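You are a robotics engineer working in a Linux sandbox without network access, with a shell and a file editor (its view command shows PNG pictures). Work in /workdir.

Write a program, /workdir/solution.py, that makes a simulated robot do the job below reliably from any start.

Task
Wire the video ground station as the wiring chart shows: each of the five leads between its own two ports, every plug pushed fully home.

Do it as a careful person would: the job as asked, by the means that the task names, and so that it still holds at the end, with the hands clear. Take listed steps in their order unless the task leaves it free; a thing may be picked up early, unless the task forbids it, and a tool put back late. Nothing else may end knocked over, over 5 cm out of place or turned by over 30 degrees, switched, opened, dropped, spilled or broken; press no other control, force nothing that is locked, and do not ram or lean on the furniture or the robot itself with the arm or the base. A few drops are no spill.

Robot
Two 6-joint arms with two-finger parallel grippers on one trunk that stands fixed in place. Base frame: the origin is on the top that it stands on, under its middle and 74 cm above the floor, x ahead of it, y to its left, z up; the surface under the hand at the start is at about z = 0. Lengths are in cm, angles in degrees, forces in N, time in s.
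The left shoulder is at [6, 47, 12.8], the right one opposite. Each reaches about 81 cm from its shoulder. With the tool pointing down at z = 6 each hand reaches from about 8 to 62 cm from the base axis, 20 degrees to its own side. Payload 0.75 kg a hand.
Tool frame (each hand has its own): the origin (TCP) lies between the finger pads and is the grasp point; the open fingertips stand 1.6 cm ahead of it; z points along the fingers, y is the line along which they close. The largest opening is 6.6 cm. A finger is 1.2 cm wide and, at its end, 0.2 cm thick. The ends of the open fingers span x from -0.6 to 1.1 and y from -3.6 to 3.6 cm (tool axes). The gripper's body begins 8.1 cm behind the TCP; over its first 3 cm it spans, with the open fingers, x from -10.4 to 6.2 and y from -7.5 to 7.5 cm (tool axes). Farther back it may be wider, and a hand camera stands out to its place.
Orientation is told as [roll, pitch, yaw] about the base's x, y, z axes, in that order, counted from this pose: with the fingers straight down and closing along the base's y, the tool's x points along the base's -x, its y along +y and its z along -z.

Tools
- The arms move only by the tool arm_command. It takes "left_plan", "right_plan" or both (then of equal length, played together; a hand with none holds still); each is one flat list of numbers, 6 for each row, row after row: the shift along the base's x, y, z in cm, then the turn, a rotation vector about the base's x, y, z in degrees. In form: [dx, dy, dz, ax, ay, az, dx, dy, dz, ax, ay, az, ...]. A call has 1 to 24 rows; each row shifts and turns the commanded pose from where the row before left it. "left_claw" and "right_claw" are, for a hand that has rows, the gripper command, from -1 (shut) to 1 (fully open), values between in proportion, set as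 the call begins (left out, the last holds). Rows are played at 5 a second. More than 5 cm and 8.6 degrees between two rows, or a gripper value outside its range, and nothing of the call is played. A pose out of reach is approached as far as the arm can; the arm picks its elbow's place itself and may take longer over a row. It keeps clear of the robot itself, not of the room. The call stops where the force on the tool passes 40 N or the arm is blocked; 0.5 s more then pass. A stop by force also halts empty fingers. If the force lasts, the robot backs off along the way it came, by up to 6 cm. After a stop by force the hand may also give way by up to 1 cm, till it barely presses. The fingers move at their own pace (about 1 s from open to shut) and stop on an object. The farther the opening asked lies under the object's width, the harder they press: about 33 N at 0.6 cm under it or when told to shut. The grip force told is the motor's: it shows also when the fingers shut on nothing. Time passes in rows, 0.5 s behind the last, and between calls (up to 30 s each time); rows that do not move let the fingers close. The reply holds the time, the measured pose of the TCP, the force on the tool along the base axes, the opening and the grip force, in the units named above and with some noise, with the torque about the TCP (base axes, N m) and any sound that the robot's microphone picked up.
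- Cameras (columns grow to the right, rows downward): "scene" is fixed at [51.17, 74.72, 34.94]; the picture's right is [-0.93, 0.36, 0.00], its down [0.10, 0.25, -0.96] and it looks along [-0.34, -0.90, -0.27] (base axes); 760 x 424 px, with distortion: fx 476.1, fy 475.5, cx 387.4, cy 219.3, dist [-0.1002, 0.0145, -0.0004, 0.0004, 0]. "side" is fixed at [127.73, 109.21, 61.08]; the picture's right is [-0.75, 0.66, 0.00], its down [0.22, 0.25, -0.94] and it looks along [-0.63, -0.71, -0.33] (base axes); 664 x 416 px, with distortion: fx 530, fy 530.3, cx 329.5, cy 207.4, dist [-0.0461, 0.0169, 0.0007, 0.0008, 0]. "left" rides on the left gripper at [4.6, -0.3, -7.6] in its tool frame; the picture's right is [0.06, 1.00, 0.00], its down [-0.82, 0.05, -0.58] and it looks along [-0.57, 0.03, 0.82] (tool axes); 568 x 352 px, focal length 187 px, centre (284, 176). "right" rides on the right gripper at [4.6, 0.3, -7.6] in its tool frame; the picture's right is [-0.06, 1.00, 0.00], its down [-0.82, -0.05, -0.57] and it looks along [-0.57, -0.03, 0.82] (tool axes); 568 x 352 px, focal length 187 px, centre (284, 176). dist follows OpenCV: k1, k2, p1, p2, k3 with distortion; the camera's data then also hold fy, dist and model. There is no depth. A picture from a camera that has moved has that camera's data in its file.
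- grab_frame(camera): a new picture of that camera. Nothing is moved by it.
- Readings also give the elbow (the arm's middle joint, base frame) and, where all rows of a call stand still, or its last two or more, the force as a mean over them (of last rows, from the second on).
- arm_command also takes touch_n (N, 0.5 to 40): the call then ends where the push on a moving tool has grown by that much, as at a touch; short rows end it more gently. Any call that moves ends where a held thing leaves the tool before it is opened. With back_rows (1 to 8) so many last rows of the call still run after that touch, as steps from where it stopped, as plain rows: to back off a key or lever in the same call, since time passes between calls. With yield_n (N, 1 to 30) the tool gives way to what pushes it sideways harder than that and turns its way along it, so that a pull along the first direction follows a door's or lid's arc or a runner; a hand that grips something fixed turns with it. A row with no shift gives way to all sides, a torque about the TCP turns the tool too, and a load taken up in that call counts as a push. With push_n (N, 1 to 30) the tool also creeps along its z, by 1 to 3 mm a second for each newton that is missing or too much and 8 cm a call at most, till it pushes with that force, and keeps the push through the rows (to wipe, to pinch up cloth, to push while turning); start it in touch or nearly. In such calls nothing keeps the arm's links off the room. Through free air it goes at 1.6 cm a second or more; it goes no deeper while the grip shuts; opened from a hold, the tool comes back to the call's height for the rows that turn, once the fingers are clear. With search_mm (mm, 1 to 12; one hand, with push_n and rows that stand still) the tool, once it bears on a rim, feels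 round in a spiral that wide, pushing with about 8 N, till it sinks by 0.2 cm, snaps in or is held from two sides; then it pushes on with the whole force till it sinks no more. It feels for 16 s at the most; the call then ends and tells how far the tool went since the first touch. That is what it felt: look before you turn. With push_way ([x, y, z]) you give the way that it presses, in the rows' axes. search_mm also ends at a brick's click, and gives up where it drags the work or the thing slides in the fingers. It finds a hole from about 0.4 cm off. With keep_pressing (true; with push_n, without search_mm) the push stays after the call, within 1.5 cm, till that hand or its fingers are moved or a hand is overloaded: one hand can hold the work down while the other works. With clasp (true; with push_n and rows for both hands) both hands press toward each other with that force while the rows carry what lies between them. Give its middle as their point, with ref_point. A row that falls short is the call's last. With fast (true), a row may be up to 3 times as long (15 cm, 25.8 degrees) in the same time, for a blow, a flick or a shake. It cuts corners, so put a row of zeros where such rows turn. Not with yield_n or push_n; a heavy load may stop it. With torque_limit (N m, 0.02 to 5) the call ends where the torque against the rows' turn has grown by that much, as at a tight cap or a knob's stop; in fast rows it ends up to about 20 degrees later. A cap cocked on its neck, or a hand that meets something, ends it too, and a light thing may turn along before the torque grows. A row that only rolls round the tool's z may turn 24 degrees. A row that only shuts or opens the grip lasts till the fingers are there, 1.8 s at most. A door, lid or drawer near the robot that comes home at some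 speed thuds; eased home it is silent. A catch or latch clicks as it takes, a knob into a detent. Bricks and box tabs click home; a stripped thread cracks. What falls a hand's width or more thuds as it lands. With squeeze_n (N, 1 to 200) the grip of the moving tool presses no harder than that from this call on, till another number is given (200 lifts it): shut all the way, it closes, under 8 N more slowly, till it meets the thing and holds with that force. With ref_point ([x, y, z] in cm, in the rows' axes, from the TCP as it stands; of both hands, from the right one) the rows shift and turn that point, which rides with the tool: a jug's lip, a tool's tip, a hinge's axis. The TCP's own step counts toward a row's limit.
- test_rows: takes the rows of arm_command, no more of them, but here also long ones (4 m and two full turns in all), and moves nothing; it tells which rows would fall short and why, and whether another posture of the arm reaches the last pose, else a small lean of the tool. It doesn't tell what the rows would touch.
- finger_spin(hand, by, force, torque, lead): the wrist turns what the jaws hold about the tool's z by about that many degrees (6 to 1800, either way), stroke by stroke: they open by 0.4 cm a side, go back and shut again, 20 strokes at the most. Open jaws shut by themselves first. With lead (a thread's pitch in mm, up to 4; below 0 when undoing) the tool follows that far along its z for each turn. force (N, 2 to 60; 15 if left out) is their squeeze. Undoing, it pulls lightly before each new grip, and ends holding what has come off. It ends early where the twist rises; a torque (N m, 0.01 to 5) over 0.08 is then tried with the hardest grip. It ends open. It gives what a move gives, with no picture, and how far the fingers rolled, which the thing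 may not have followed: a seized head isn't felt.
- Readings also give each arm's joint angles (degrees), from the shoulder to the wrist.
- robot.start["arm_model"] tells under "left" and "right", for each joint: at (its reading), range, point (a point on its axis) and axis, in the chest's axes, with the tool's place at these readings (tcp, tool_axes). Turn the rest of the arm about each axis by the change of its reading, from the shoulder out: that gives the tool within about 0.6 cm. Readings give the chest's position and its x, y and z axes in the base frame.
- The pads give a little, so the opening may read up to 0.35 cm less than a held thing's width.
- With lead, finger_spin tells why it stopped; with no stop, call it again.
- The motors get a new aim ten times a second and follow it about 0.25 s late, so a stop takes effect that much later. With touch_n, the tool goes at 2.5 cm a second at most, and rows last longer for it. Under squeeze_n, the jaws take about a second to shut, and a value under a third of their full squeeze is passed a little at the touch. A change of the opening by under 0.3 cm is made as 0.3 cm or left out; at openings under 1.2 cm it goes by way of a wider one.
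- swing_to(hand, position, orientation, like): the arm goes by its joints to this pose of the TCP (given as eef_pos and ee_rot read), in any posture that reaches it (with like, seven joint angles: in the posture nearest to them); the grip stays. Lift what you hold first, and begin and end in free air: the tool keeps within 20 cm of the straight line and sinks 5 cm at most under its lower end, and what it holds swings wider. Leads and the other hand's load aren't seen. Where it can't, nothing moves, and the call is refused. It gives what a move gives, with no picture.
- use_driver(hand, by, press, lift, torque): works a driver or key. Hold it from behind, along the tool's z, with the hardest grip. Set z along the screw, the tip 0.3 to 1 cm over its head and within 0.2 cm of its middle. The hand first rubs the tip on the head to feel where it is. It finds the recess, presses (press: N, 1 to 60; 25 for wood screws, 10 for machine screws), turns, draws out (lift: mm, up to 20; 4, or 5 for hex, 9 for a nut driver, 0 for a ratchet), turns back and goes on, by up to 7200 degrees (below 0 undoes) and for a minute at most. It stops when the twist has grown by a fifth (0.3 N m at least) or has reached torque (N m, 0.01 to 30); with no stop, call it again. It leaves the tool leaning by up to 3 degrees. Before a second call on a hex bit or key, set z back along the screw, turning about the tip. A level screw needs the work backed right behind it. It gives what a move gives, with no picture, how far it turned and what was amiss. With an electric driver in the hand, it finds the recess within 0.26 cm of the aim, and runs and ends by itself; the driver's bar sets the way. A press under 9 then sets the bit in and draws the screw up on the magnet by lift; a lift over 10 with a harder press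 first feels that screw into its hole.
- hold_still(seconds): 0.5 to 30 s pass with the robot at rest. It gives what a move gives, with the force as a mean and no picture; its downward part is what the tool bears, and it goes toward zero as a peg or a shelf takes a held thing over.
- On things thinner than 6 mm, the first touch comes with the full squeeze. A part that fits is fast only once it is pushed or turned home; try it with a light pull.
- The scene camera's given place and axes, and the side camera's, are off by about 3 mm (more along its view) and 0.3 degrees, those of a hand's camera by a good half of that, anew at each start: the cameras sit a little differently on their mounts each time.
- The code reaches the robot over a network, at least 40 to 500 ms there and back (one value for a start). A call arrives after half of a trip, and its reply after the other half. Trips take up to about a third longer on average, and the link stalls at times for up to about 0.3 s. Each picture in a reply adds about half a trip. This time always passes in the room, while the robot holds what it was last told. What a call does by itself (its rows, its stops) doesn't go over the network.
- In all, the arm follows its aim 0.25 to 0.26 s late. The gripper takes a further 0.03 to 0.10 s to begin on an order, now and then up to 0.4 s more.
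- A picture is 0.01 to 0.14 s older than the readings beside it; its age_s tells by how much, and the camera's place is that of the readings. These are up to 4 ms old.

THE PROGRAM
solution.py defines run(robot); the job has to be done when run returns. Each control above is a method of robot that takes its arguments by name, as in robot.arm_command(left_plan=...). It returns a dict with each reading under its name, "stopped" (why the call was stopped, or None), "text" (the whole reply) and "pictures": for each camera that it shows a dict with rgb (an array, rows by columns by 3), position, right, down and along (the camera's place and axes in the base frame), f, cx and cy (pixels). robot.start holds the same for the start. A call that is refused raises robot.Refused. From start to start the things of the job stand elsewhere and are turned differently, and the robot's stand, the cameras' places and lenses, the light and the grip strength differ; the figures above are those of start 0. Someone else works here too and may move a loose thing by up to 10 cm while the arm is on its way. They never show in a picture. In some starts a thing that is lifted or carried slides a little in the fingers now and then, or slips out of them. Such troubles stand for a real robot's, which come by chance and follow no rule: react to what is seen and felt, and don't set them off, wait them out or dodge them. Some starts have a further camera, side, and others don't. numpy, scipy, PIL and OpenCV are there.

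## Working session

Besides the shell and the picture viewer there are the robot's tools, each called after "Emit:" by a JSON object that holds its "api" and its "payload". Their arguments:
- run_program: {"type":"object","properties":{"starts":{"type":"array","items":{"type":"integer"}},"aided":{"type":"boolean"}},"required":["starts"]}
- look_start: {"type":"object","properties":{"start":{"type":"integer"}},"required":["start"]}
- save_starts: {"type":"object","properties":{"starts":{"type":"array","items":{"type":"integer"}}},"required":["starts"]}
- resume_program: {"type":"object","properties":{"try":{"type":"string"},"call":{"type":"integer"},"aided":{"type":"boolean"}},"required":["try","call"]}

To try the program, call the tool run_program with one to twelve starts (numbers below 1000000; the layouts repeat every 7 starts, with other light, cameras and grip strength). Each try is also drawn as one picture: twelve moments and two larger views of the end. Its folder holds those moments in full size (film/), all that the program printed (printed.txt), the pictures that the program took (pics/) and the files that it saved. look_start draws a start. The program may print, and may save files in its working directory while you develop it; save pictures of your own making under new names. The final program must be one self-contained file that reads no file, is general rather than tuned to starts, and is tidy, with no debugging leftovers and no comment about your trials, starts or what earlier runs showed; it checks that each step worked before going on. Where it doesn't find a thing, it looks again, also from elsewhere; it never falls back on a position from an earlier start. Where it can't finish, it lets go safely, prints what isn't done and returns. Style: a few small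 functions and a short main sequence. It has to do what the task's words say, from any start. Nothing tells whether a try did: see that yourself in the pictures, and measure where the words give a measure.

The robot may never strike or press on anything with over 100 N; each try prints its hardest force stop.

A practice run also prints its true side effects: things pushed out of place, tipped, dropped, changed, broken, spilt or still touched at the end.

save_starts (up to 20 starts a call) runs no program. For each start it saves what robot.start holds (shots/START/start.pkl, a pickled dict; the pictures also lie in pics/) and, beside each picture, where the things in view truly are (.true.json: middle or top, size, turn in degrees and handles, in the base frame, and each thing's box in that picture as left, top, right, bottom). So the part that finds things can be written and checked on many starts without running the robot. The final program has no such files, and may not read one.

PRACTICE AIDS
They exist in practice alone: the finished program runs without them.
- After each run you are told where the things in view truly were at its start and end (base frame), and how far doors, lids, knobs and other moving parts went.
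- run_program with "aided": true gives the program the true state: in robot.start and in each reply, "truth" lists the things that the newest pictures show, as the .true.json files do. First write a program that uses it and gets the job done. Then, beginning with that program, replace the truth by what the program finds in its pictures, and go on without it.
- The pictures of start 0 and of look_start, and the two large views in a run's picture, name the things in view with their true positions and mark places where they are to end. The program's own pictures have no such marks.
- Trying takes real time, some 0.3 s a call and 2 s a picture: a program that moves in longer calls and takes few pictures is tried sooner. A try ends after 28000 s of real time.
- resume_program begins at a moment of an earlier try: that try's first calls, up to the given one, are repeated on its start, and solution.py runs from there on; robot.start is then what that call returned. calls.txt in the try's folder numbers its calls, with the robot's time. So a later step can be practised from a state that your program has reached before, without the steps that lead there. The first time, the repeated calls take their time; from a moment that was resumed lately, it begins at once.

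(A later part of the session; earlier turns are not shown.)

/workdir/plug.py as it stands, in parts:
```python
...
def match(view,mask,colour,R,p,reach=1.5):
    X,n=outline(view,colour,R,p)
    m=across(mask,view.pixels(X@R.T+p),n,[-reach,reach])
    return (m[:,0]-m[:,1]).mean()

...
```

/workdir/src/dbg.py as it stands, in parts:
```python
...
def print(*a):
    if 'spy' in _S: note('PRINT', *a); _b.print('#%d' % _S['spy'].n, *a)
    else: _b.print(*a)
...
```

Emit:
{"api": "run_program", "payload": {"starts": [7,8,9,10,11,12,13], "aided": true}}

```text
start 7: the program crashed; ended at 1195 s after 900 calls; force stops 0; side effects: station white lead a is still touched; picture: runs/008_start7/film.png
truly, at the start (base frame, cm): blue lead middle [30.3, -34.7, 0.3]; blue plug middle [19.2, -34.2, 0.6], turned 71.0 degrees; blue plug middle [21.2, -28.3, 0.6], turned 71.0 degrees; red lead middle [41.6, -6.5, -0.1]; red plug middle [30.6, -8.9, 0.7], turned 85.0 degrees; red plug middle [31.5, -0.6, 1.0], turned 74.0 degrees; white lead middle [33.2, -4.2, 0.2]; white plug middle [22.2, -4.8, 0.5], turned 78.0 degrees; white plug middle [23.4, 1.2, 0.5], turned 75.0 degrees; yellow lead middle [31.0, 12.8, 0.3]; yellow plug middle [20.1, 9.4, 0.6], turned 92.0 degrees; yellow plug middle [20.0, 15.6, 0.6], turned 92.0 degrees; green lead middle [38.6, 25.2, 0.2]; green plug middle [29.5, 18.8, 0.6], turned 109.0 degrees; green plug middle [27.5, 24.7, 0.6], turned 109.0 degrees
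truly, at the end (base frame, cm): blue lead middle [30.3, -34.7, 0.3]; blue plug middle [19.2, -34.2, 0.6], turned 71.0 degrees; blue plug middle [21.2, -28.3, 0.6], turned 71.0 degrees; red lead middle [41.2, -6.5, 0.0]; red plug middle [30.6, -8.9, 0.6], turned 84.0 degrees; red plug middle [30.6, -2.1, 0.6], turned 83.0 degrees; white lead middle [27.5, -4.7, 1.5]; white plug middle [14.4, -7.8, 3.7], turned 89.0 degrees; white plug middle [21.2, 5.2, 0.5], turned 57.0 degrees; yellow lead middle [31.0, 12.8, 0.3]; yellow plug middle [20.1, 9.4, 0.6], turned 92.0 degrees; yellow plug middle [20.0, 15.6, 0.6], turned 92.0 degrees; green lead middle [38.6, 25.2, 0.2]; green plug middle [29.5, 18.8, 0.6], turned 109.0 degrees; green plug middle [27.5, 24.7, 0.6], turned 109.0 degrees; wiring chart middle [-20.2, 0.8, 13.3], turned 84.0 degrees
e lead, hub 5 V: the plug does not go in
#225 white lead, recorder 5 V: the plug has shifted in the fingers
#374 white lead, hub 5 V: the plug does not go in
#523 white lead, recorder 5 V: the plug does not go in
#674 white lead, recorder 5 V: the plug does not go in
#822 white lead, recorder 5 V: the plug has shifted in the fingers
Traceback (most recent call last):
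  File "solution.py", line 794, in connect
    insert(hand, lead, grip, port)
    ~~~~~~^^^^^^^^^^^^^^^^^^^^^^^^
  File "solution.py", line 764, in insert
    if lean_on(hand, tip, aim, 1):
       ~~~~~~~^^^^^^^^^^^^^^^^^^^
  File "solution.py", line 741, in lean_on
    hand.follow([hand.arm.tool(last), hand.arm.tool(aim)], rest=1)
    ~~~~~~~~~~~^^^^^^^^^^^^^^^^^^^^^^^^^^^^^^^^^^^^^^^^^^^^^^^^^^^
  File "solution.py", line 493, in follow
    self.play(rows + [STILL] * rest, **options)
    ~~~~~~~~~^^^^^^^^^^^^^^^^^^^^^^^^^^^^^^^^^^
  File "solution.py", line 482, in play
    self.take(self.robot.arm_command(**plan, **options))
              ~~~~~~~~~~~~~~~~~~~~~~^^^^^^^^^^^^^^^^^^^
  File "solution.py", line 878, in call
    if s.n > _CAP: raise RuntimeError('call cap')
                   ^^^^^^^^^^^^^^^^^^^^^^^^^^^^^^
RuntimeError: call cap

During handling of the above exception, another exception occurred:

Traceback (most recent call last):
  File "solution.py", line 910, in run
    try: _run(_Spy(robot))
         ~~~~^^^^^^^^^^^^^
  File "solution.py", line 854, in run
    wire(hands, colour, seats)
    ~~~~^^^^^^^^^^^^^^^^^^^^^^
  File "solution.py", line 831, in wire
    connect(hands, lead, plug, name)
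    ~~~~~~~^^^^^^^^^^^^^^^^^^^^^^^^^
  File "solution.py", line 800, in connect
    hand.grip(lead.width + 1.1)
    ~~~~~~~~~^^^^^^^^^^^^^^^^^^
  File "solution.py", line 525, in grip
    self.play([STILL] * 2, **{self.side + "_claw": 2 * min(opening, WIDEST) / WIDEST - 1})
    ~~~~~~~~~^^^^^^^^^^^^^^^^^^^^^^^^^^^^^^^^^^^^^^^^^^^^^^^^^^^^^^^^^^^^^^^^^^^^^^^^^^^^^
  File "solution.py", line 482, in play
    self.take(self.robot.arm_command(**plan, **options))
              ~~~~~~~~~~~~~~~~~~~~~~^^^^^^^^^^^^^^^^^^^
  File "solution.py", line 878, in call
    if s.n > _CAP: raise RuntimeError('call cap')
                   ^^^^^^^^^^^^^^^^^^^^^^^^^^^^^^
RuntimeError: call cap

start 8: the program crashed; ended at 1011 s after 900 calls; force stops 0; side effects: station green lead a is still touched; picture: runs/008_start8/film.png
truly, at the start (base frame, cm): blue lead middle [32.2, -22.7, 0.4]; blue plug middle [22.5, -29.2, 0.6], turned 109.0 degrees; blue plug middle [21.7, -22.9, 0.6], turned 111.0 degrees; red lead middle [29.5, -14.7, 0.3]; red plug middle [19.9, -18.1, 0.7], turned 90.0 degrees; red plug middle [17.7, -12.7, 0.6], turned 94.0 degrees; white lead middle [30.7, -2.3, 0.2]; white plug middle [20.8, -7.3, 0.5], turned 100.0 degrees; white plug middle [19.7, -1.2, 0.5], turned 100.0 degrees; yellow lead middle [30.4, 13.5, 0.3]; yellow plug middle [20.5, 8.5, 0.6], turned 106.0 degrees; yellow plug middle [18.8, 14.4, 0.6], turned 106.0 degrees; green lead middle [36.6, 22.4, 0.2]; green plug middle [26.6, 17.4, 0.6], turned 100.0 degrees; green plug middle [25.5, 23.5, 0.6], turned 100.0 degrees
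truly, at the end (base frame, cm): blue lead middle [20.9, -16.8, 2.3]; blue plug middle [14.0, -23.9, 3.6], turned 90.0 degrees; blue plug middle [14.0, -12.1, 3.7], turned 89.0 degrees; red lead middle [22.9, -7.5, 1.7]; red plug middle [13.9, -18.9, 3.6], turned 91.0 degrees; red plug middle [14.0, 1.2, 3.6], turned 89.0 degrees; white lead middle [24.3, -1.1, 1.7]; white plug middle [14.0, -7.7, 3.6], turned 91.0 degrees; white plug middle [14.0, 5.4, 3.6], turned 89.0 degrees; yellow lead middle [23.9, 4.8, 2.1]; yellow plug middle [13.7, -3.6, 3.6], turned 90.0 degrees; yellow plug middle [13.7, 14.5, 3.6], turned 90.0 degrees; green lead middle [28.9, 11.9, 1.1]; green plug middle [14.8, 9.6, 3.6], turned 91.0 degrees; green plug middle [25.0, 23.2, 0.6], turned 50.0 degrees; wiring chart middle [-19.6, 7.2, 13.3], turned 87.0 degrees
#170 white lead, hub 5 V: the plug does not go in
#498 blue lead, recorder OUT: the plug has shifted in the fingers
#634 yellow lead, recorder IN: the plug lies out of reach
#678 yellow lead, recorder IN: the plug is not where it was seen
Traceback (most recent call last):
  File "solution.py", line 794, in connect
    insert(hand, lead, grip, port)
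    ~~~~~~^^^^^^^^^^^^^^^^^^^^^^^^
  File "solution.py", line 764, in insert
    if lean_on(hand, tip, aim, 1):
       ~~~~~~~^^^^^^^^^^^^^^^^^^^
  File "solution.py", line 741, in lean_on
    hand.follow([hand.arm.tool(last), hand.arm.tool(aim)], rest=1)
    ~~~~~~~~~~~^^^^^^^^^^^^^^^^^^^^^^^^^^^^^^^^^^^^^^^^^^^^^^^^^^^
  File "solution.py", line 493, in follow
    self.play(rows + [STILL] * rest, **options)
    ~~~~~~~~~^^^^^^^^^^^^^^^^^^^^^^^^^^^^^^^^^^
  File "solution.py", line 482, in play
    self.take(self.robot.arm_command(**plan, **options))
              ~~~~~~~~~~~~~~~~~~~~~~^^^^^^^^^^^^^^^^^^^
  File "solution.py", line 878, in call
    if s.n > _CAP: raise RuntimeError('call cap')
                   ^^^^^^^^^^^^^^^^^^^^^^^^^^^^^^
RuntimeError: call cap

During handling of the above exception, another exception occurred:

Traceback (most recent call last):
  File "solution.py", line 910, in run
    try: _run(_Spy(robot))
         ~~~~^^^^^^^^^^^^^
  File "solution.py", line 854, in run
    wire(hands, colour, seats)
    ~~~~^^^^^^^^^^^^^^^^^^^^^^
  File "solution.py", line 831, in wire
    connect(hands, lead, plug, name)
    ~~~~~~~^^^^^^^^^^^^^^^^^^^^^^^^^
  File "solution.py", line 800, in connect
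    hand.grip(lead.width + 1.1)
    ~~~~~~~~~^^^^^^^^^^^^^^^^^^
  File "solution.py", line 525, in grip
    self.play([STILL] * 2, **{self.side + "_claw": 2 * min(opening, WIDEST) / WIDEST - 1})
    ~~~~~~~~~^^^^^^^^^^^^^^^^^^^^^^^^^^^^^^^^^^^^^^^^^^^^^^^^^^^^^^^^^^^^^^^^^^^^^^^^^^^^^
  File "solution.py", line 482, in play
    self.take(self.robot.arm_command(**plan, **options))
              ~~~~~~~~~~~~~~~~~~~~~~^^^^^^^^^^^^^^^^^^^
  File "solution.py", line 878, in call
    if s.n > _CAP: raise RuntimeError('call cap')
                   ^^^^^^^^^^^^^^^^^^^^^^^^^^^^^^
RuntimeError: call cap

start 9: the program crashed; ended at 1123 s after 900 calls; force stops 0; side effects: station blue lead b is still touched; picture: runs/008_start9/film.png
truly, at the start (base frame, cm): blue lead middle [34.3, -25.0, 0.4]; blue plug middle [26.4, -31.1, 0.6], turned 107.0 degrees; blue plug middle [22.1, -25.6, 0.6], turned 99.0 degrees; red lead middle [33.8, -21.8, 0.3]; red plug middle [22.9, -19.3, 0.6], turned 61.0 degrees; red plug middle [26.0, -13.9, 0.6], turned 60.0 degrees; white lead middle [31.6, 1.0, 0.2]; white plug middle [21.7, -4.1, 0.5], turned 101.0 degrees; white plug middle [20.5, 2.0, 0.5], turned 101.0 degrees; yellow lead middle [29.2, 14.7, 0.3]; yellow plug middle [19.0, 9.7, 0.6], turned 100.0 degrees; yellow plug middle [17.9, 15.8, 0.6], turned 100.0 degrees; green lead middle [30.0, 33.0, 0.3]; green plug middle [22.1, 25.2, 0.6], turned 118.0 degrees; green plug middle [19.1, 30.7, 0.6], turned 118.0 degrees
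truly, at the end (base frame, cm): blue lead middle [20.4, -18.7, 2.1]; blue plug middle [25.6, -28.4, 0.6], turned -165.0 degrees; blue plug middle [14.9, -12.1, 3.8], turned 91.0 degrees; red lead middle [23.6, -8.6, 1.7]; red plug middle [14.0, -18.9, 3.6], turned 91.0 degrees; red plug middle [13.9, 1.2, 3.6], turned 89.0 degrees; white lead middle [24.3, -1.3, 1.8]; white plug middle [14.0, -7.7, 3.6], turned 90.0 degrees; white plug middle [13.9, 5.4, 3.6], turned 90.0 degrees; yellow lead middle [29.2, 14.7, 0.3]; yellow plug middle [19.0, 9.7, 0.6], turned 100.0 degrees; yellow plug middle [17.9, 15.8, 0.6], turned 100.0 degrees; green lead middle [30.0, 33.0, 0.3]; green plug middle [22.1, 25.2, 0.6], turned 118.0 degrees; green plug middle [19.1, 30.7, 0.6], turned 118.0 degrees; wiring chart middle [-18.9, 2.8, 13.3], turned 82.0 degrees
 the fingers
#388 red lead, monitor 12 V: the fingers did not close on the plug alone
#508 red lead, monitor 12 V: the plug has shifted in the fingers
#661 blue lead, recorder OUT: the plug has shifted in the fingers
#837 blue lead, recorder OUT: the plug does not go in
#851 blue lead, recorder OUT: the plug is not where it was seen
Traceback (most recent call last):
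  File "solution.py", line 794, in connect
    insert(hand, lead, grip, port)
    ~~~~~~^^^^^^^^^^^^^^^^^^^^^^^^
  File "solution.py", line 764, in insert
    if lean_on(hand, tip, aim, 1):
       ~~~~~~~^^^^^^^^^^^^^^^^^^^
  File "solution.py", line 741, in lean_on
    hand.follow([hand.arm.tool(last), hand.arm.tool(aim)], rest=1)
    ~~~~~~~~~~~^^^^^^^^^^^^^^^^^^^^^^^^^^^^^^^^^^^^^^^^^^^^^^^^^^^
  File "solution.py", line 493, in follow
    self.play(rows + [STILL] * rest, **options)
    ~~~~~~~~~^^^^^^^^^^^^^^^^^^^^^^^^^^^^^^^^^^
  File "solution.py", line 482, in play
    self.take(self.robot.arm_command(**plan, **options))
              ~~~~~~~~~~~~~~~~~~~~~~^^^^^^^^^^^^^^^^^^^
  File "solution.py", line 878, in call
    if s.n > _CAP: raise RuntimeError('call cap')
                   ^^^^^^^^^^^^^^^^^^^^^^^^^^^^^^
RuntimeError: call cap

During handling of the above exception, another exception occurred:

Traceback (most recent call last):
  File "solution.py", line 910, in run
    try: _run(_Spy(robot))
         ~~~~^^^^^^^^^^^^^
  File "solution.py", line 854, in run
    wire(hands, colour, seats)
    ~~~~^^^^^^^^^^^^^^^^^^^^^^
  File "solution.py", line 831, in wire
    connect(hands, lead, plug, name)
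    ~~~~~~~^^^^^^^^^^^^^^^^^^^^^^^^^
  File "solution.py", line 800, in connect
    hand.grip(lead.width + 1.1)
    ~~~~~~~~~^^^^^^^^^^^^^^^^^^
  File "solution.py", line 525, in grip
    self.play([STILL] * 2, **{self.side + "_claw": 2 * min(opening, WIDEST) / WIDEST - 1})
    ~~~~~~~~~^^^^^^^^^^^^^^^^^^^^^^^^^^^^^^^^^^^^^^^^^^^^^^^^^^^^^^^^^^^^^^^^^^^^^^^^^^^^^
  File "solution.py", line 482, in play
    self.take(self.robot.arm_command(**plan, **options))
              ~~~~~~~~~~~~~~~~~~~~~~^^^^^^^^^^^^^^^^^^^
  File "solution.py", line 878, in call
    if s.n > _CAP: raise RuntimeError('call cap')
                   ^^^^^^^^^^^^^^^^^^^^^^^^^^^^^^
RuntimeError: call cap

start 10: the program crashed; ended at 1365 s after 900 calls; force stops 0; side effects: station red lead b is still touched; picture: runs/008_start10/film.png
truly, at the start (base frame, cm): blue lead middle [27.0, -32.2, 0.3]; blue plug middle [16.2, -34.5, 0.6], turned 86.0 degrees; blue plug middle [16.6, -28.3, 0.6], turned 86.0 degrees; red lead middle [28.6, -11.8, 0.3]; red plug middle [19.6, -17.4, 0.6], turned 114.0 degrees; red plug middle [17.1, -11.8, 0.6], turned 114.0 degrees; white lead middle [33.9, -3.2, 0.2]; white plug middle [23.4, -7.1, 0.5], turned 94.0 degrees; white plug middle [23.0, -0.9, 0.5], turned 94.0 degrees; yellow lead middle [31.4, 8.1, 0.3]; yellow plug middle [20.1, 7.8, 0.6], turned 76.0 degrees; yellow plug middle [21.6, 13.8, 0.6], turned 76.0 degrees; green lead middle [31.3, 25.9, 0.3]; green plug middle [22.8, 18.6, 0.6], turned 114.0 degrees; green plug middle [20.2, 24.3, 0.6], turned 114.0 degrees
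truly, at the end (base frame, cm): blue lead middle [27.0, -32.2, 0.3]; blue plug middle [16.2, -34.5, 0.6], turned 86.0 degrees; blue plug middle [16.6, -28.3, 0.6], turned 86.0 degrees; red lead middle [26.9, -6.0, 1.2]; red plug middle [19.5, -17.2, 0.6], turned 130.0 degrees; red plug middle [14.9, 1.2, 3.7], turned 89.0 degrees; white lead middle [26.7, -3.7, 1.0]; white plug middle [14.0, -7.7, 3.6], turned 90.0 degrees; white plug middle [19.9, 6.7, 0.5], turned 57.0 degrees; yellow lead middle [31.2, 8.3, 0.3]; yellow plug middle [19.9, 9.0, 0.6], turned 72.0 degrees; yellow plug middle [21.6, 13.8, 0.6], turned 76.0 degrees; green lead middle [31.3, 25.9, 0.3]; green plug middle [22.8, 18.6, 0.6], turned 114.0 degrees; green plug middle [20.2, 24.3, 0.6], turned 114.0 degrees; wiring chart middle [-16.2, 14.5, 13.3], turned 90.0 degrees
#162 white lead, hub 5 V: the plug does not go in
#342 white lead, hub 5 V: the plug does not go in
#477 white lead, hub 5 V: the plug does not go in
#609 white lead, hub 5 V: the plug does not go in
#737 white lead, hub 5 V: the plug does not go in
#864 white lead, hub 5 V: the plug does not go in
Traceback (most recent call last):
  File "solution.py", line 794, in connect
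    insert(hand, lead, grip, port)
    ~~~~~~^^^^^^^^^^^^^^^^^^^^^^^^
  File "solution.py", line 764, in insert
    if lean_on(hand, tip, aim, 1):
       ~~~~~~~^^^^^^^^^^^^^^^^^^^
  File "solution.py", line 741, in lean_on
    hand.follow([hand.arm.tool(last), hand.arm.tool(aim)], rest=1)
    ~~~~~~~~~~~^^^^^^^^^^^^^^^^^^^^^^^^^^^^^^^^^^^^^^^^^^^^^^^^^^^
  File "solution.py", line 493, in follow
    self.play(rows + [STILL] * rest, **options)
    ~~~~~~~~~^^^^^^^^^^^^^^^^^^^^^^^^^^^^^^^^^^
  File "solution.py", line 482, in play
    self.take(self.robot.arm_command(**plan, **options))
              ~~~~~~~~~~~~~~~~~~~~~~^^^^^^^^^^^^^^^^^^^
  File "solution.py", line 878, in call
    if s.n > _CAP: raise RuntimeError('call cap')
                   ^^^^^^^^^^^^^^^^^^^^^^^^^^^^^^
RuntimeError: call cap

During handling of the above exception, another exception occurred:

Traceback (most recent call last):
  File "solution.py", line 910, in run
    try: _run(_Spy(robot))
         ~~~~^^^^^^^^^^^^^
  File "solution.py", line 854, in run
    wire(hands, colour, seats)
    ~~~~^^^^^^^^^^^^^^^^^^^^^^
  File "solution.py", line 831, in wire
    connect(hands, lead, plug, name)
    ~~~~~~~^^^^^^^^^^^^^^^^^^^^^^^^^
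  File "solution.py", line 800, in connect
    hand.grip(lead.width + 1.1)
    ~~~~~~~~~^^^^^^^^^^^^^^^^^^
  File "solution.py", line 525, in grip
    self.play([STILL] * 2, **{self.side + "_claw": 2 * min(opening, WIDEST) / WIDEST - 1})
    ~~~~~~~~~^^^^^^^^^^^^^^^^^^^^^^^^^^^^^^^^^^^^^^^^^^^^^^^^^^^^^^^^^^^^^^^^^^^^^^^^^^^^^
  File "solution.py", line 482, in play
    self.take(self.robot.arm_command(**plan, **options))
              ~~~~~~~~~~~~~~~~~~~~~~^^^^^^^^^^^^^^^^^^^
  File "solution.py", line 878, in call
    if s.n > _CAP: raise RuntimeError('call cap')
                   ^^^^^^^^^^^^^^^^^^^^^^^^^^^^^^
RuntimeError: call cap

start 11: the program crashed; ended at 994 s after 900 calls; force stops 0; side effects: station red lead b is still touched; picture: runs/008_start11/film.png
truly, at the start (base frame, cm): blue lead middle [28.8, -26.5, 0.3]; blue plug middle [17.7, -27.3, 0.6], turned 78.0 degrees; blue plug middle [18.9, -21.3, 0.6], turned 78.0 degrees; red lead middle [35.3, -11.0, 0.3]; red plug middle [26.9, -18.3, 0.6], turned 114.0 degrees; red plug middle [24.3, -12.6, 0.6], turned 114.0 degrees; white lead middle [31.7, 2.5, 0.2]; white plug middle [24.1, -5.6, 0.5], turned 121.0 degrees; white plug middle [21.0, -0.3, 0.5], turned 121.0 degrees; yellow lead middle [34.2, 13.9, 0.3]; yellow plug middle [25.2, 6.9, 0.6], turned 112.0 degrees; yellow plug middle [22.9, 12.7, 0.6], turned 112.0 degrees; green lead middle [27.9, 26.7, 0.3]; green plug middle [16.9, 25.3, 0.6], turned 81.0 degrees; green plug middle [17.8, 31.4, 0.6], turned 81.0 degrees
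truly, at the end (base frame, cm): blue lead middle [28.8, -26.5, 0.3]; blue plug middle [17.7, -27.3, 0.6], turned 78.0 degrees; blue plug middle [18.9, -21.3, 0.6], turned 78.0 degrees; red lead middle [31.0, -4.3, 1.1]; red plug middle [26.4, -17.9, 0.6], turned 139.0 degrees; red plug middle [17.9, 1.3, 3.7], turned 90.0 degrees; white lead middle [27.1, 2.1, 1.1]; white plug middle [20.9, -8.3, 0.5], turned 123.0 degrees; white plug middle [14.0, 5.4, 3.6], turned 90.0 degrees; yellow lead middle [34.2, 13.9, 0.3]; yellow plug middle [25.2, 6.9, 0.6], turned 112.0 degrees; yellow plug middle [22.9, 12.7, 0.6], turned 112.0 degrees; green lead middle [27.9, 26.7, 0.3]; green plug middle [16.9, 25.3, 0.6], turned 81.0 degrees; green plug middle [17.8, 31.4, 0.6], turned 81.0 degrees; wiring chart middle [-18.4, 14.0, 13.3], turned 89.0 degrees
#238 white lead, recorder 5 V: the plug does not go in
#358 white lead, recorder 5 V: the plug does not go in
#501 white lead, recorder 5 V: the plug does not go in
#625 white lead, recorder 5 V: the plug does not go in
#751 white lead, recorder 5 V: the plug does not go in
#871 white lead, recorder 5 V: the plug does not go in
Traceback (most recent call last):
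  File "solution.py", line 794, in connect
    insert(hand, lead, grip, port)
    ~~~~~~^^^^^^^^^^^^^^^^^^^^^^^^
  File "solution.py", line 761, in insert
    tip = find_tip(hand, lead, grip)
  File "solution.py", line 695, in find_tip
    view = hand.look()
  File "solution.py", line 467, in look
    view = View(self.robot.grab_frame(camera=self.side)["pictures"][self.side])
                ~~~~~~~~~~~~~~~~~~~~~^^^^^^^^^^^^^^^^^^
  File "solution.py", line 878, in call
    if s.n > _CAP: raise RuntimeError('call cap')
                   ^^^^^^^^^^^^^^^^^^^^^^^^^^^^^^
RuntimeError: call cap

During handling of the above exception, another exception occurred:

Traceback (most recent call last):
  File "solution.py", line 910, in run
    try: _run(_Spy(robot))
         ~~~~^^^^^^^^^^^^^
  File "solution.py", line 854, in run
    wire(hands, colour, seats)
    ~~~~^^^^^^^^^^^^^^^^^^^^^^
  File "solution.py", line 831, in wire
    connect(hands, lead, plug, name)
    ~~~~~~~^^^^^^^^^^^^^^^^^^^^^^^^^
  File "solution.py", line 800, in connect
    hand.grip(lead.width + 1.1)
    ~~~~~~~~~^^^^^^^^^^^^^^^^^^
  File "solution.py", line 525, in grip
    self.play([STILL] * 2, **{self.side + "_claw": 2 * min(opening, WIDEST) / WIDEST - 1})
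    ~~~~~~~~~^^^^^^^^^^^^^^^^^^^^^^^^^^^^^^^^^^^^^^^^^^^^^^^^^^^^^^^^^^^^^^^^^^^^^^^^^^^^^
  File "solution.py", line 482, in play
    self.take(self.robot.arm_command(**plan, **options))
              ~~~~~~~~~~~~~~~~~~~~~~^^^^^^^^^^^^^^^^^^^
  File "solution.py", line 878, in call
    if s.n > _CAP: raise RuntimeError('call cap')
                   ^^^^^^^^^^^^^^^^^^^^^^^^^^^^^^
RuntimeError: call cap

start 12: the program crashed; ended at 1073 s after 900 calls; force stops 0; side effects: none; picture: runs/008_start12/film.png
truly, at the start (base frame, cm): blue lead middle [36.5, -25.1, 0.2]; blue plug middle [25.8, -28.2, 0.6], turned 90.0 degrees; blue plug middle [25.8, -22.0, 0.6], turned 90.0 degrees; red lead middle [34.7, -11.9, 0.4]; red plug middle [25.0, -17.6, 0.6], turned 108.0 degrees; red plug middle [23.7, -12.0, 0.7], turned 104.0 degrees; white lead middle [27.9, -4.7, 0.2]; white plug middle [17.0, -2.8, 0.5], turned 63.0 degrees; white plug middle [19.6, 2.9, 0.5], turned 63.0 degrees; yellow lead middle [34.3, 13.8, 0.3]; yellow plug middle [23.8, 9.4, 0.6], turned 96.0 degrees; yellow plug middle [23.1, 15.6, 0.6], turned 96.0 degrees; green lead middle [29.4, 29.6, 0.3]; green plug middle [19.0, 25.6, 0.6], turned 94.0 degrees; green plug middle [18.5, 31.8, 0.6], turned 94.0 degrees
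truly, at the end (base frame, cm): blue lead middle [36.5, -25.1, 0.2]; blue plug middle [25.8, -28.2, 0.6], turned 90.0 degrees; blue plug middle [25.8, -22.0, 0.6], turned 90.0 degrees; red lead middle [21.2, -9.6, 2.4]; red plug middle [14.0, -18.9, 3.7], turned 90.0 degrees; red plug middle [13.9, 1.2, 3.6], turned 90.0 degrees; white lead middle [24.3, -0.9, 1.6]; white plug middle [14.0, -7.7, 3.6], turned 91.0 degrees; white plug middle [14.0, 5.4, 3.6], turned 88.0 degrees; yellow lead middle [34.3, 13.8, 0.3]; yellow plug middle [23.8, 9.4, 0.6], turned 96.0 degrees; yellow plug middle [23.1, 15.6, 0.6], turned 96.0 degrees; green lead middle [29.4, 29.6, 0.3]; green plug middle [19.0, 25.6, 0.6], turned 94.0 degrees; green plug middle [18.5, 31.8, 0.6], turned 94.0 degrees
#151 white lead, recorder 5 V: the plug does not go in
#331 white lead, recorder 5 V: the plug does not go in
#467 white lead, recorder 5 V: the plug has shifted in the fingers
#610 white lead, recorder 5 V: the plug does not go in
Traceback (most recent call last):
  File "solution.py", line 791, in connect
    grip = pick(hand, lead, plug, hold)
  File "solution.py", line 672, in pick
    hand.lower(goal.shifted(-0.3 * Z))
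    ~~~~~~~~~~^^^^^^^^^^^^^^^^^^^^^^^^
  File "solution.py", line 537, in lower
    self.play([np.r_[short[:2] * 0.5 * (short[2] < -0.5), -0.13, 0, 0, 0]])
    ~~~~~~~~~^^^^^^^^^^^^^^^^^^^^^^^^^^^^^^^^^^^^^^^^^^^^^^^^^^^^^^^^^^^^^^
  File "solution.py", line 482, in play
    self.take(self.robot.arm_command(**plan, **options))
              ~~~~~~~~~~~~~~~~~~~~~~^^^^^^^^^^^^^^^^^^^
  File "solution.py", line 878, in call
    if s.n > _CAP: raise RuntimeError('call cap')
                   ^^^^^^^^^^^^^^^^^^^^^^^^^^^^^^
RuntimeError: call cap

During handling of the above exception, another exception occurred:

Traceback (most recent call last):
  File "solution.py", line 910, in run
    try: _run(_Spy(robot))
         ~~~~^^^^^^^^^^^^^
  File "solution.py", line 854, in run
    wire(hands, colour, seats)
    ~~~~^^^^^^^^^^^^^^^^^^^^^^
  File "solution.py", line 831, in wire
    connect(hands, lead, plug, name)
    ~~~~~~~^^^^^^^^^^^^^^^^^^^^^^^^^
  File "solution.py", line 800, in connect
    hand.grip(lead.width + 1.1)
    ~~~~~~~~~^^^^^^^^^^^^^^^^^^
  File "solution.py", line 525, in grip
    self.play([STILL] * 2, **{self.side + "_claw": 2 * min(opening, WIDEST) / WIDEST - 1})
    ~~~~~~~~~^^^^^^^^^^^^^^^^^^^^^^^^^^^^^^^^^^^^^^^^^^^^^^^^^^^^^^^^^^^^^^^^^^^^^^^^^^^^^
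  File "solution.py", line 482, in play
    self.take(self.robot.arm_command(**plan, **options))
              ~~~~~~~~~~~~~~~~~~~~~~^^^^^^^^^^^^^^^^^^^
  File "solution.py", line 878, in call
    if s.n > _CAP: raise RuntimeError('call cap')
                   ^^^^^^^^^^^^^^^^^^^^^^^^^^^^^^
RuntimeError: call cap

start 13: the program crashed; ended at 1266 s after 900 calls; force stops 0; side effects: station blue lead b is still touched; picture: runs/008_start13/film.png
truly, at the start (base frame, cm): blue lead middle [30.1, -25.7, 0.3]; blue plug middle [19.8, -29.7, 0.6], turned 96.0 degrees; blue plug middle [19.1, -23.5, 0.6], turned 93.0 degrees; red lead middle [28.1, -16.5, 0.3]; red plug middle [17.2, -19.3, 0.6], turned 87.0 degrees; red plug middle [17.6, -13.1, 0.6], turned 87.0 degrees; white lead middle [28.0, 0.0, 0.3]; white plug middle [16.9, -3.1, 0.5], turned 91.0 degrees; white plug middle [17.8, 3.2, 0.5], turned 91.0 degrees; yellow lead middle [31.3, 8.8, 0.4]; yellow plug middle [20.1, 10.2, 0.6], turned 66.0 degrees; yellow plug middle [22.3, 15.9, 0.6], turned 67.0 degrees; green lead middle [33.3, 22.6, 0.3]; green plug middle [22.2, 21.3, 0.6], turned 80.0 degrees; green plug middle [23.2, 27.4, 0.6], turned 80.0 degrees
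truly, at the end (base frame, cm): blue lead middle [26.8, -17.9, 1.2]; blue plug middle [19.5, -29.2, 0.6], turned 128.0 degrees; blue plug middle [14.8, -12.5, 3.7], turned 90.0 degrees; red lead middle [23.8, -8.9, 1.9]; red plug middle [14.0, -18.8, 3.6], turned 92.0 degrees; red plug middle [14.0, 1.2, 3.5], turned 90.0 degrees; white lead middle [24.3, -1.4, 1.7]; white plug middle [14.0, -7.7, 3.6], turned 90.0 degrees; white plug middle [14.0, 5.4, 3.6], turned 90.0 degrees; yellow lead middle [29.9, 7.0, 0.4]; yellow plug middle [19.6, 10.5, 0.6], turned 53.0 degrees; yellow plug middle [22.4, 15.9, 0.6], turned 57.0 degrees; green lead middle [33.3, 22.6, 0.3]; green plug middle [22.2, 21.3, 0.6], turned 80.0 degrees; green plug middle [23.2, 27.4, 0.6], turned 80.0 degrees; wiring chart middle [-16.3, -1.2, 13.3], turned 91.0 degrees
#239 white lead, hub 5 V: the plug does not go in
#517 red lead, hub 12 V: the plug does not go in
#818 blue lead, recorder OUT: the plug does not go in
Traceback (most recent call last):
  File "solution.py", line 794, in connect
    insert(hand, lead, grip, port)
    ~~~~~~^^^^^^^^^^^^^^^^^^^^^^^^
  File "solution.py", line 766, in insert
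    tip = find_tip(hand, lead, grip)
  File "solution.py", line 695, in find_tip
    view = hand.look()
  File "solution.py", line 467, in look
    view = View(self.robot.grab_frame(camera=self.side)["pictures"][self.side])
                ~~~~~~~~~~~~~~~~~~~~~^^^^^^^^^^^^^^^^^^
  File "solution.py", line 878, in call
    if s.n > _CAP: raise RuntimeError('call cap')
                   ^^^^^^^^^^^^^^^^^^^^^^^^^^^^^^
RuntimeError: call cap

During handling of the above exception, another exception occurred:

Traceback (most recent call last):
  File "solution.py", line 910, in run
    try: _run(_Spy(robot))
         ~~~~^^^^^^^^^^^^^
  File "solution.py", line 854, in run
    wire(hands, colour, seats)
    ~~~~^^^^^^^^^^^^^^^^^^^^^^
  File "solution.py", line 831, in wire
    connect(hands, lead, plug, name)
    ~~~~~~~^^^^^^^^^^^^^^^^^^^^^^^^^
  File "solution.py", line 800, in connect
    hand.grip(lead.width + 1.1)
    ~~~~~~~~~^^^^^^^^^^^^^^^^^^
  File "solution.py", line 525, in grip
    self.play([STILL] * 2, **{self.side + "_claw": 2 * min(opening, WIDEST) / WIDEST - 1})
    ~~~~~~~~~^^^^^^^^^^^^^^^^^^^^^^^^^^^^^^^^^^^^^^^^^^^^^^^^^^^^^^^^^^^^^^^^^^^^^^^^^^^^^
  File "solution.py", line 482, in play
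    self.take(self.robot.arm_command(**plan, **options))
              ~~~~~~~~~~~~~~~~~~~~~~^^^^^^^^^^^^^^^^^^^
  File "solution.py", line 878, in call
    if s.n > _CAP: raise RuntimeError('call cap')
                   ^^^^^^^^^^^^^^^^^^^^^^^^^^^^^^
RuntimeError: call cap
```

```bash
cd /workdir && cat > leans.py <<'E'
import re,sys,numpy as np
np.set_printoptions(precision=2,suppress=True,linewidth=200,floatmode='fixed')
def vecs(l): return [np.array(v.replace(',',' ').split(),float) for v in re.findall(r'\[([-\d\.\s,e]+)\]',l)]
for run in sys.argv[1:]:
    L=open('runs/'+run+'/notes.txt').read().split('\n'); job='';cur=[];hand='';n=0;n0=0;ft='';strokes=0
    print('==',run)
    for i,l in enumerate(L):
        if l.startswith('JOB'): job=' '.join(l.split()[1:4])
        m=re.match(r'  #(\d+) t=\d+ (\w)',l)
        if m: n=int(m[1]); hand=m[2]
        if l.startswith('miss'): strokes+=1
        if l.startswith('lean '):
            if not cur: n0=n
            cur.append(vecs(l))
        if l.startswith('find_tip'): ft=l
        if l.startswith('leaned'):
            P=np.array([c[0] for c in cur]); v=vecs(l); k=np.argmax(P[:,0]>-0.08)
            if v[0][0]>P[0][0] or v[0][0]>-0.3:
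                d=[x for x in L[i:i+6] if x.startswith('depth')]
                print(f"{job:22s}{hand} #{n0} s{strokes} n={len(cur):2d} in{P[k][1:]} end{v[0]} F{v[1].round(0).astype(int)} {l.split(']')[2][:16]} {vecs(d[0])[0] if d else ''} {ft[ft.index('TRUE')+5:] if 'TRUE' in ft else ''}")
            cur=[];strokes=0
        if l.startswith('PRINT'): print('     ',l[:130])
E
python leans.py 008_start8 008_start10 008_start11
```

```text
== 008_start8
white hub 5           l #59 s7 n=16 in[ 0.04 -0.06] end[0.66 0.09 0.17] F[ 0 -3 -2]  22 False stoppe [ 0.50  0.02 -0.00] d=[-0.05 -0.   -0.  ] yaw 180.0 pitch 0
white hub 5           l #87 s6 n=17 in[-0.03  0.02] end[0.64 0.04 0.28] F[ 0 -2 -2]  22 False stoppe [ 0.48  0.01 -0.01] d=[-0.02 -0.06  0.3 ] yaw 180.0 pitch 0
white hub 5           l #116 s6 n=12 in[-0.01 -0.09] end[ 0.19 -0.25  0.14] F[16 -3 -5]  16 False None [ 0.03 -0.35  0.23] d=[-0.06 -0.03  0.34] yaw 180.0 pitch 0
white hub 5           l #141 s7 n=16 in[-0.02  0.03] end[0.39 0.06 0.53] F[ 3 -4  1]  22 False stoppe [ 0.13 -0.03  0.00] d=[-0.03  0.    0.33] yaw 180.0 pitch 0
      PRINT white lead, hub 5 V: the plug does not go in
white recorder 5      r #205 s6 n=15 in[-0.06  0.14] end[ 1.16 -0.13  0.17] F[22 10 -6]  20 True None  d=[ 0.   -0.03 -0.02] yaw 180.0 pitch 0
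white hub 5           l #254 s5 n=15 in[ 0.01 -0.06] end[ 1.10 -0.04  0.29] F[24 -9 -2]  20 True None  d=[ 0.01 -0.01 -0.01] yaw 180.0 pitch 0
red hub 12            r #302 s6 n=14 in[0.04 0.03] end[ 1.20 -0.11  0.19] F[21 11 -2]  18 True None  d=[ 0.01 -0.02  0.08] yaw 180.0 pitch 0
red monitor 12        r #356 s9 n=14 in[ 0.03 -0.01] end[ 1.25 -0.13  0.10] F[22 10 -4]  16 True None  d=[-0.09 -0.04  0.01] yaw 180.0 pitch 1
blue recorder OUT     r #407 s7 n=18 in[-0.02 -0.02] end[ 0.50 -0.05  0.25] F[ 0 -3  2]  26 False stoppe [ 0.25  0.03 -0.02] d=[-0.03 -0.03 -0.02] yaw 180.0 pitch 0
blue recorder OUT     r #440 s8 n=17 in[-0.07  0.05] end[0.43 0.10 0.41] F[-1 -3  0]  26 False stoppe [ 0.08  0.21 -0.40] d=[-0.13 -0.07  0.02] yaw 180.0 pitch 1
blue recorder OUT     r #469 s8 n=17 in[ 0.08 -0.01] end[ 0.62 -0.01  0.37] F[-1 -2  1]  26 False stoppe  d=[-0.16  0.02  0.43] yaw 181.0 pitch 1
      PRINT blue lead, recorder OUT: the plug has shifted in the fingers
blue recorder OUT     r #531 s7 n=17 in[0.03 0.04] end[ 1.13 -0.09  0.23] F[29 10 -4]  22 True None  d=[ 0.04 -0.06 -0.03] yaw 180.0 pitch -1
blue monitor VIDEO    r #588 s8 n=18 in[0.15 0.06] end[ 1.27 -0.14  0.16] F[30  9 -9]  26 True None  d=[-0.11 -0.    0.11] yaw 181.0 pitch 0
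      PRINT yellow lead, recorder IN: the plug lies out of reach
      PRINT yellow lead, recorder IN: the plug is not where it was seen
yellow recorder IN    r #724 s7 n=15 in[0.03 0.03] end[ 1.12 -0.05  0.30] F[-2 -4 -1]  20 False stoppe [ 0.83 -0.02 -0.03] d=[0.02 0.03 0.11] yaw 180.0 pitch 2
yellow recorder IN    r #759 s0 n=12 in[0.03 0.11] end[ 1.09 -0.05  0.13] F[-2 -5 -2]  20 False stoppe [0.94 0.01 0.14] d=[-0.02 -0.01  0.01] yaw 183.0 pitch -4
yellow recorder IN    r #794 s0 n=12 in[0.01 0.09] end[ 1.56 -0.10  0.02] F[22  5  1]  20 True None  d=[ 0.07 -0.05  0.1 ] yaw 182.0 pitch -2
yellow receiver VIDEO l #840 s4 n=14 in[0.03 0.05] end[ 1.48 -0.06  0.20] F[20 -8 -2]  16 True None  d=[-0.02 -0.04  0.04] yaw 180.0 pitch -2
== 008_start10
white hub 5           l #58 s8 n=11 in[0.03 0.07] end[ 0.01 -0.07  0.25] F[17 -1 -3]  16 False None [ 0.03 -0.40  0.37] d=[-0.07 -0.06  0.03] yaw 180.0 pitch 0
white hub 5           l #83 s9 n=11 in[-0.06  0.00] end[ 0.03 -0.07  0.22] F[14  4 -5]  16 False None [ 0.03 -0.33  0.29] d=[-0.07 -0.   -0.03] yaw 180.0 pitch 0
white hub 5           l #110 s12 n=11 in[0.04 0.07] end[-0.01 -0.13  0.29] F[16 -2 -1]  16 False None [ 0.02 -0.35  0.51] d=[-0.08 -0.09  0.03] yaw 180.0 pitch 1
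white hub 5           l #134 s8 n=11 in[0.02 0.04] end[ 0.02 -0.18  0.30] F[17 -3 -2]  16 False None [ 0.04 -0.49  0.23] d=[-0.07 -0.03  0.04] yaw 180.0 pitch 1
      PRINT white lead, hub 5 V: the plug does not go in
white recorder 5      r #197 s7 n=17 in[-0.05 -0.00] end[1.16 0.15 0.13] F[25  9 -3]  22 True None  d=[ 0.01 -0.04 -0.02] yaw 180.0 pitch 1
white hub 5           l #249 s6 n=11 in[ 0.09 -0.03] end[ 0.03 -0.12  0.17] F[19 -8 -4]  16 False None [ 0.04 -0.35  0.21] d=[-0.06 -0.05 -0.01] yaw 180.0 pitch 0
white hub 5           l #270 s6 n=11 in[0.03 0.04] end[ 0.03 -0.07  0.09] F[18 -7 -5]  16 False None [ 0.04 -0.36  0.16] d=[-0.05 -0.03 -0.01] yaw 180.0 pitch 0
white hub 5           l #293 s7 n=11 in[0.03 0.04] end[ 0.03 -0.13  0.24] F[15  2 -4]  16 False None [ 0.04 -0.43  0.44] d=[-0.04 -0.09  0.01] yaw 181.0 pitch 0
white hub 5           l #315 s7 n=11 in[-0.05  0.00] end[ 0.02 -0.09  0.18] F[14  1 -6]  16 False None [ 0.04 -0.42  0.12] d=[-0.03 -0.05 -0.02] yaw 181.0 pitch 0
      PRINT white lead, hub 5 V: the plug does not go in
white hub 5           l #380 s9 n=11 in[ 0.02 -0.06] end[ 0.02 -0.15  0.16] F[18 -8 -4]  16 False None [ 0.00 -0.39  0.20] d=[ 0.   -0.05 -0.02] yaw 180.0 pitch 0
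white hub 5           l #402 s6 n=11 in[0.02 0.04] end[ 0.01 -0.08  0.14] F[16  0 -6]  16 False None [ 0.02 -0.38  0.23] d=[ 0.01 -0.04  0.01] yaw 180.0 pitch 0
white hub 5           l #428 s9 n=11 in[-0.06  0.02] end[-0.00  0.01  0.15] F[15 -1 -6]  16 False None [ 0.02 -0.32  0.36] d=[ 0.03  0.01 -0.01] yaw 180.0 pitch 0
white hub 5           l #452 s9 n=11 in[-0.11 -0.02] end[-0.00 -0.07  0.19] F[18 -4 -6]  16 False None [ 0.02 -0.44  0.12] d=[-0.06 -0.08  0.04] yaw 179.0 pitch 0
      PRINT white lead, hub 5 V: the plug does not go in
white hub 5           l #509 s7 n=11 in[ 0.03 -0.06] end[ 0.04 -0.08  0.10] F[17 -4 -5]  16 False None [ 0.04 -0.36  0.17] d=[-0.06 -0.07  0.  ] yaw 180.0 pitch 0
white hub 5           l #532 s8 n=11 in[0.05 0.08] end[ 0.03 -0.09  0.11] F[17 -5 -4]  16 False None [ 0.05 -0.37  0.17] d=[0.01 0.   0.05] yaw 180.0 pitch 0
white hub 5           l #556 s8 n=11 in[0.08 0.06] end[ 0.01 -0.11  0.21] F[16 -2 -4]  16 False None [ 0.04 -0.40  0.44] d=[-0.01 -0.07  0.03] yaw 180.0 pitch 1
white hub 5           l #582 s10 n=12 in[-0.03 -0.05] end[ 0.01 -0.01  0.19] F[17 -1 -3]  16 False None [ 0.05 -0.18  0.02] d=[-0.08 -0.08 -0.04] yaw 180.0 pitch 0
      PRINT white lead, hub 5 V: the plug does not go in
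white hub 5           l #641 s6 n=11 in[-0.01  0.03] end[ 0.01 -0.12  0.17] F[20 -8 -2]  16 False None [ 0.03 -0.43  0.22] d=[ 0.01 -0.05  0.04] yaw 180.0 pitch 0
white hub 5           l #665 s9 n=11 in[0.06 0.10] end[ 0.00 -0.17  0.32] F[12  4 -4]  16 False None [ 0.00 -0.29  0.40] d=[-0.05 -0.02  0.06] yaw 179.0 pitch 0
white hub 5           l #687 s7 n=11 in[-0.09 -0.09] end[ 0.03 -0.07  0.09] F[16 -4 -6]  16 False None [ 0.03 -0.35  0.29] d=[-0.06  0.    0.06] yaw 179.0 pitch 0
white hub 5           l #710 s8 n=11 in[-0.07  0.08] end[0.04 0.02 0.14] F[16 -3 -6]  16 False None [ 0.04 -0.30  0.04] d=[-0.05 -0.02 -0.01] yaw 179.0 pitch 0
      PRINT white lead, hub 5 V: the plug does not go in
white hub 5           l #770 s7 n=11 in[0.01 0.07] end[ 0.00 -0.06  0.13] F[15 -2 -5]  16 False None [ 0.02 -0.36  0.22] d=[-0.07 -0.06 -0.01] yaw 180.0 pitch 0
white hub 5           l #793 s7 n=11 in[0.04 0.07] end[-0.00 -0.04  0.17] F[16 -2 -1]  16 False None [ 0.02 -0.35  0.23] d=[ 0.   -0.02 -0.03] yaw 180.0 pitch 0
white hub 5           l #816 s8 n=11 in[ 0.01 -0.01] end[-0.03 -0.12  0.16] F[16 -2 -4]  16 False None [ 0.02 -0.48  0.39] d=[-0.01 -0.05  0.06] yaw 180.0 pitch 0
white hub 5           l #839 s8 n=11 in[-0.01  0.02] end[ 0.02 -0.10  0.16] F[15  2 -6]  16 False None [ 0.03 -0.36  0.06] d=[ 0.02 -0.02 -0.03] yaw 180.0 pitch 0
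      PRINT white lead, hub 5 V: the plug does not go in
== 008_start11
white hub 5           l #59 s6 n=14 in[-0.10  0.01] end[ 0.45 -0.18  0.03] F[-1  2  0]  22 False stoppe [ 0.45 -0.02  0.04] d=[-0.08 -0.06 -0.01] yaw 180.0 pitch 0
white hub 5           l #85 s5 n=14 in[ 0.02 -0.05] end[ 0.99 -0.15  0.06] F[23 -8 -6]  20 True None  d=[-0.1  -0.06 -0.01] yaw 180.0 pitch 1
white recorder 5      r #133 s6 n=10 in[ 0.04 -0.00] end[-0.03  0.06  0.20] F[14  1 -6]  16 False None [0.07 0.10 0.00] d=[-0.01 -0.02  0.01] yaw 180.0 pitch 0
white recorder 5      r #152 s4 n=12 in[0.02 0.01] end[ 0.17 -0.01  0.13] F[16  4 -5]  16 False None [ 0.17 -0.01  0.00] d=[-0.    0.    0.02] yaw 180.0 pitch 1
white recorder 5      r #176 s7 n=12 in[ 0.01 -0.12] end[ 0.13 -0.01  0.16] F[ 16   7 -10]  16 False None [ 0.17  0.01 -0.00] d=[-0.02  0.    0.11] yaw 181.0 pitch 0
white recorder 5      r #205 s9 n=16 in[ 0.05 -0.04] end[0.37 0.00 0.31] F[-2 -1  0]  24 False stoppe [ 0.43 -0.01 -0.00] d=[-0.08 -0.09  0.12] yaw 180.0 pitch 1
      PRINT white lead, recorder 5 V: the plug does not go in
white recorder 5      r #271 s5 n=10 in[0.02 0.03] end[0.09 0.02 0.12] F[13  2 -9]  16 False None [0.06 0.05 0.02] d=[ 0.02 -0.04  0.01] yaw 180.0 pitch 0
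white recorder 5      r #292 s5 n=11 in[0.00 0.01] end[0.19 0.00 0.11] F[14  5 -7]  16 False None [0.14 0.04 0.02] d=[ 0.02 -0.02  0.03] yaw 180.0 pitch 1
white recorder 5      r #311 s4 n=12 in[ 0.01 -0.09] end[ 0.15 -0.00  0.15] F[16  3 -8]  16 False None [0.08 0.05 0.05] d=[-0.01 -0.02  0.07] yaw 181.0 pitch 1
white recorder 5      r #332 s4 n=10 in[-0.07  0.13] end[ 0.16 -0.07  0.11] F[17  9 -4]  16 False None [0.14 0.03 0.05] d=[-0.   -0.03  0.19] yaw 180.0 pitch 1
      PRINT white lead, recorder 5 V: the plug does not go in
white recorder 5      r #391 s5 n=16 in[0.08 0.00] end[0.42 0.03 0.21] F[ 0 -1 -1]  22 False stoppe [ 0.58 -0.01 -0.03] d=[-0.   -0.05  0.04] yaw 180.0 pitch 0
white recorder 5      r #418 s6 n=17 in[ 0.04 -0.12] end[ 0.49 -0.01  0.18] F[-2 -1 -1]  24 False stoppe [ 0.56 -0.00 -0.03] d=[-0.02 -0.02  0.01] yaw 180.0 pitch 1
white recorder 5      r #445 s4 n=11 in[-0.07  0.02] end[0.02 0.04 0.24] F[15  3 -6]  16 False None [0.04 0.10 0.00] d=[-0.03 -0.09  0.14] yaw 180.0 pitch 1
white recorder 5      r #463 s3 n=18 in[-0.00 -0.00] end[ 0.52 -0.04  0.16] F[-2  0  0]  24 False stoppe [ 0.61 -0.01  0.01] d=[-0.02 -0.08  0.16] yaw 180.0 pitch 1
      PRINT white lead, recorder 5 V: the plug does not go in
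white recorder 5      r #533 s6 n=11 in[0.01 0.03] end[0.12 0.03 0.25] F[14  1 -7]  16 False None [0.10 0.01 0.02] d=[ 0.02 -0.04 -0.02] yaw 180.0 pitch 0
white recorder 5      r #554 s5 n=11 in[0.02 0.03] end[0.11 0.00 0.19] F[15  2 -7]  16 False None [0.14 0.03 0.05] d=[-0.01 -0.08  0.04] yaw 180.0 pitch 1
white recorder 5      r #576 s5 n=12 in[ 0.04 -0.07] end[ 0.14 -0.01  0.22] F[19  9 -6]  16 False None [0.22 0.03 0.06] d=[ 0.02 -0.06  0.13] yaw 180.0 pitch 1
white recorder 5      r #599 s6 n=12 in[-0.04  0.06] end[ 0.16 -0.04  0.04] F[14  3 -6]  16 False None [ 0.22 -0.01  0.05] d=[-0.08 -0.05  0.14] yaw 181.0 pitch 4
      PRINT white lead, recorder 5 V: the plug does not go in
white recorder 5      r #654 s4 n=11 in[-0.02  0.05] end[0.10 0.03 0.07] F[15  4 -8]  16 False None [0.11 0.07 0.08] d=[ 0.03 -0.08  0.03] yaw 180.0 pitch 0
white recorder 5      r #675 s5 n=11 in[0.01 0.05] end[0.18 0.03 0.07] F[14  2 -8]  16 False None [0.34 0.03 0.09] d=[ 0.03 -0.01  0.05] yaw 179.0 pitch 1
white recorder 5      r #702 s5 n=12 in[0.11 0.25] end[0.16 0.00 0.21] F[15  1 -6]  16 False None [0.07 0.00 0.04] d=[-0.02 -0.02  0.09] yaw 180.0 pitch 2
white recorder 5      r #723 s4 n=11 in[-0.02  0.11] end[ 0.12 -0.01  0.13] F[13  0 -7]  16 False None [0.16 0.03 0.06] d=[-0.02 -0.04  0.1 ] yaw 180.0 pitch 0
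      PRINT white lead, recorder 5 V: the plug does not go in
white recorder 5      r #785 s7 n=11 in[0.05 0.01] end[-0.07  0.04  0.18] F[16  5 -6]  16 False None [0.13 0.06 0.03] d=[-0.02 -0.06  0.05] yaw 180.0 pitch 0
white recorder 5      r #801 s2 n=12 in[0.03 0.02] end[ 0.19 -0.06 -0.00] F[20 12 -2]  16 False None [0.30 0.01 0.03] d=[ 0.02 -0.09  0.11] yaw 180.0 pitch 1
white recorder 5      r #826 s6 n=11 in[0.07 0.12] end[-0.06  0.07  0.12] F[13  0 -8]  16 False None [0.05 0.10 0.06] d=[ 0.03 -0.06  0.04] yaw 180.0 pitch 1
white recorder 5      r #845 s4 n=11 in[0.04 0.05] end[ 0.16 -0.04  0.15] F[13 -1 -8]  16 False None [ 0.27 -0.00  0.04] d=[-0.06 -0.04  0.14] yaw 180.0 pitch 0
      PRINT white lead, recorder 5 V: the plug does not go in
```

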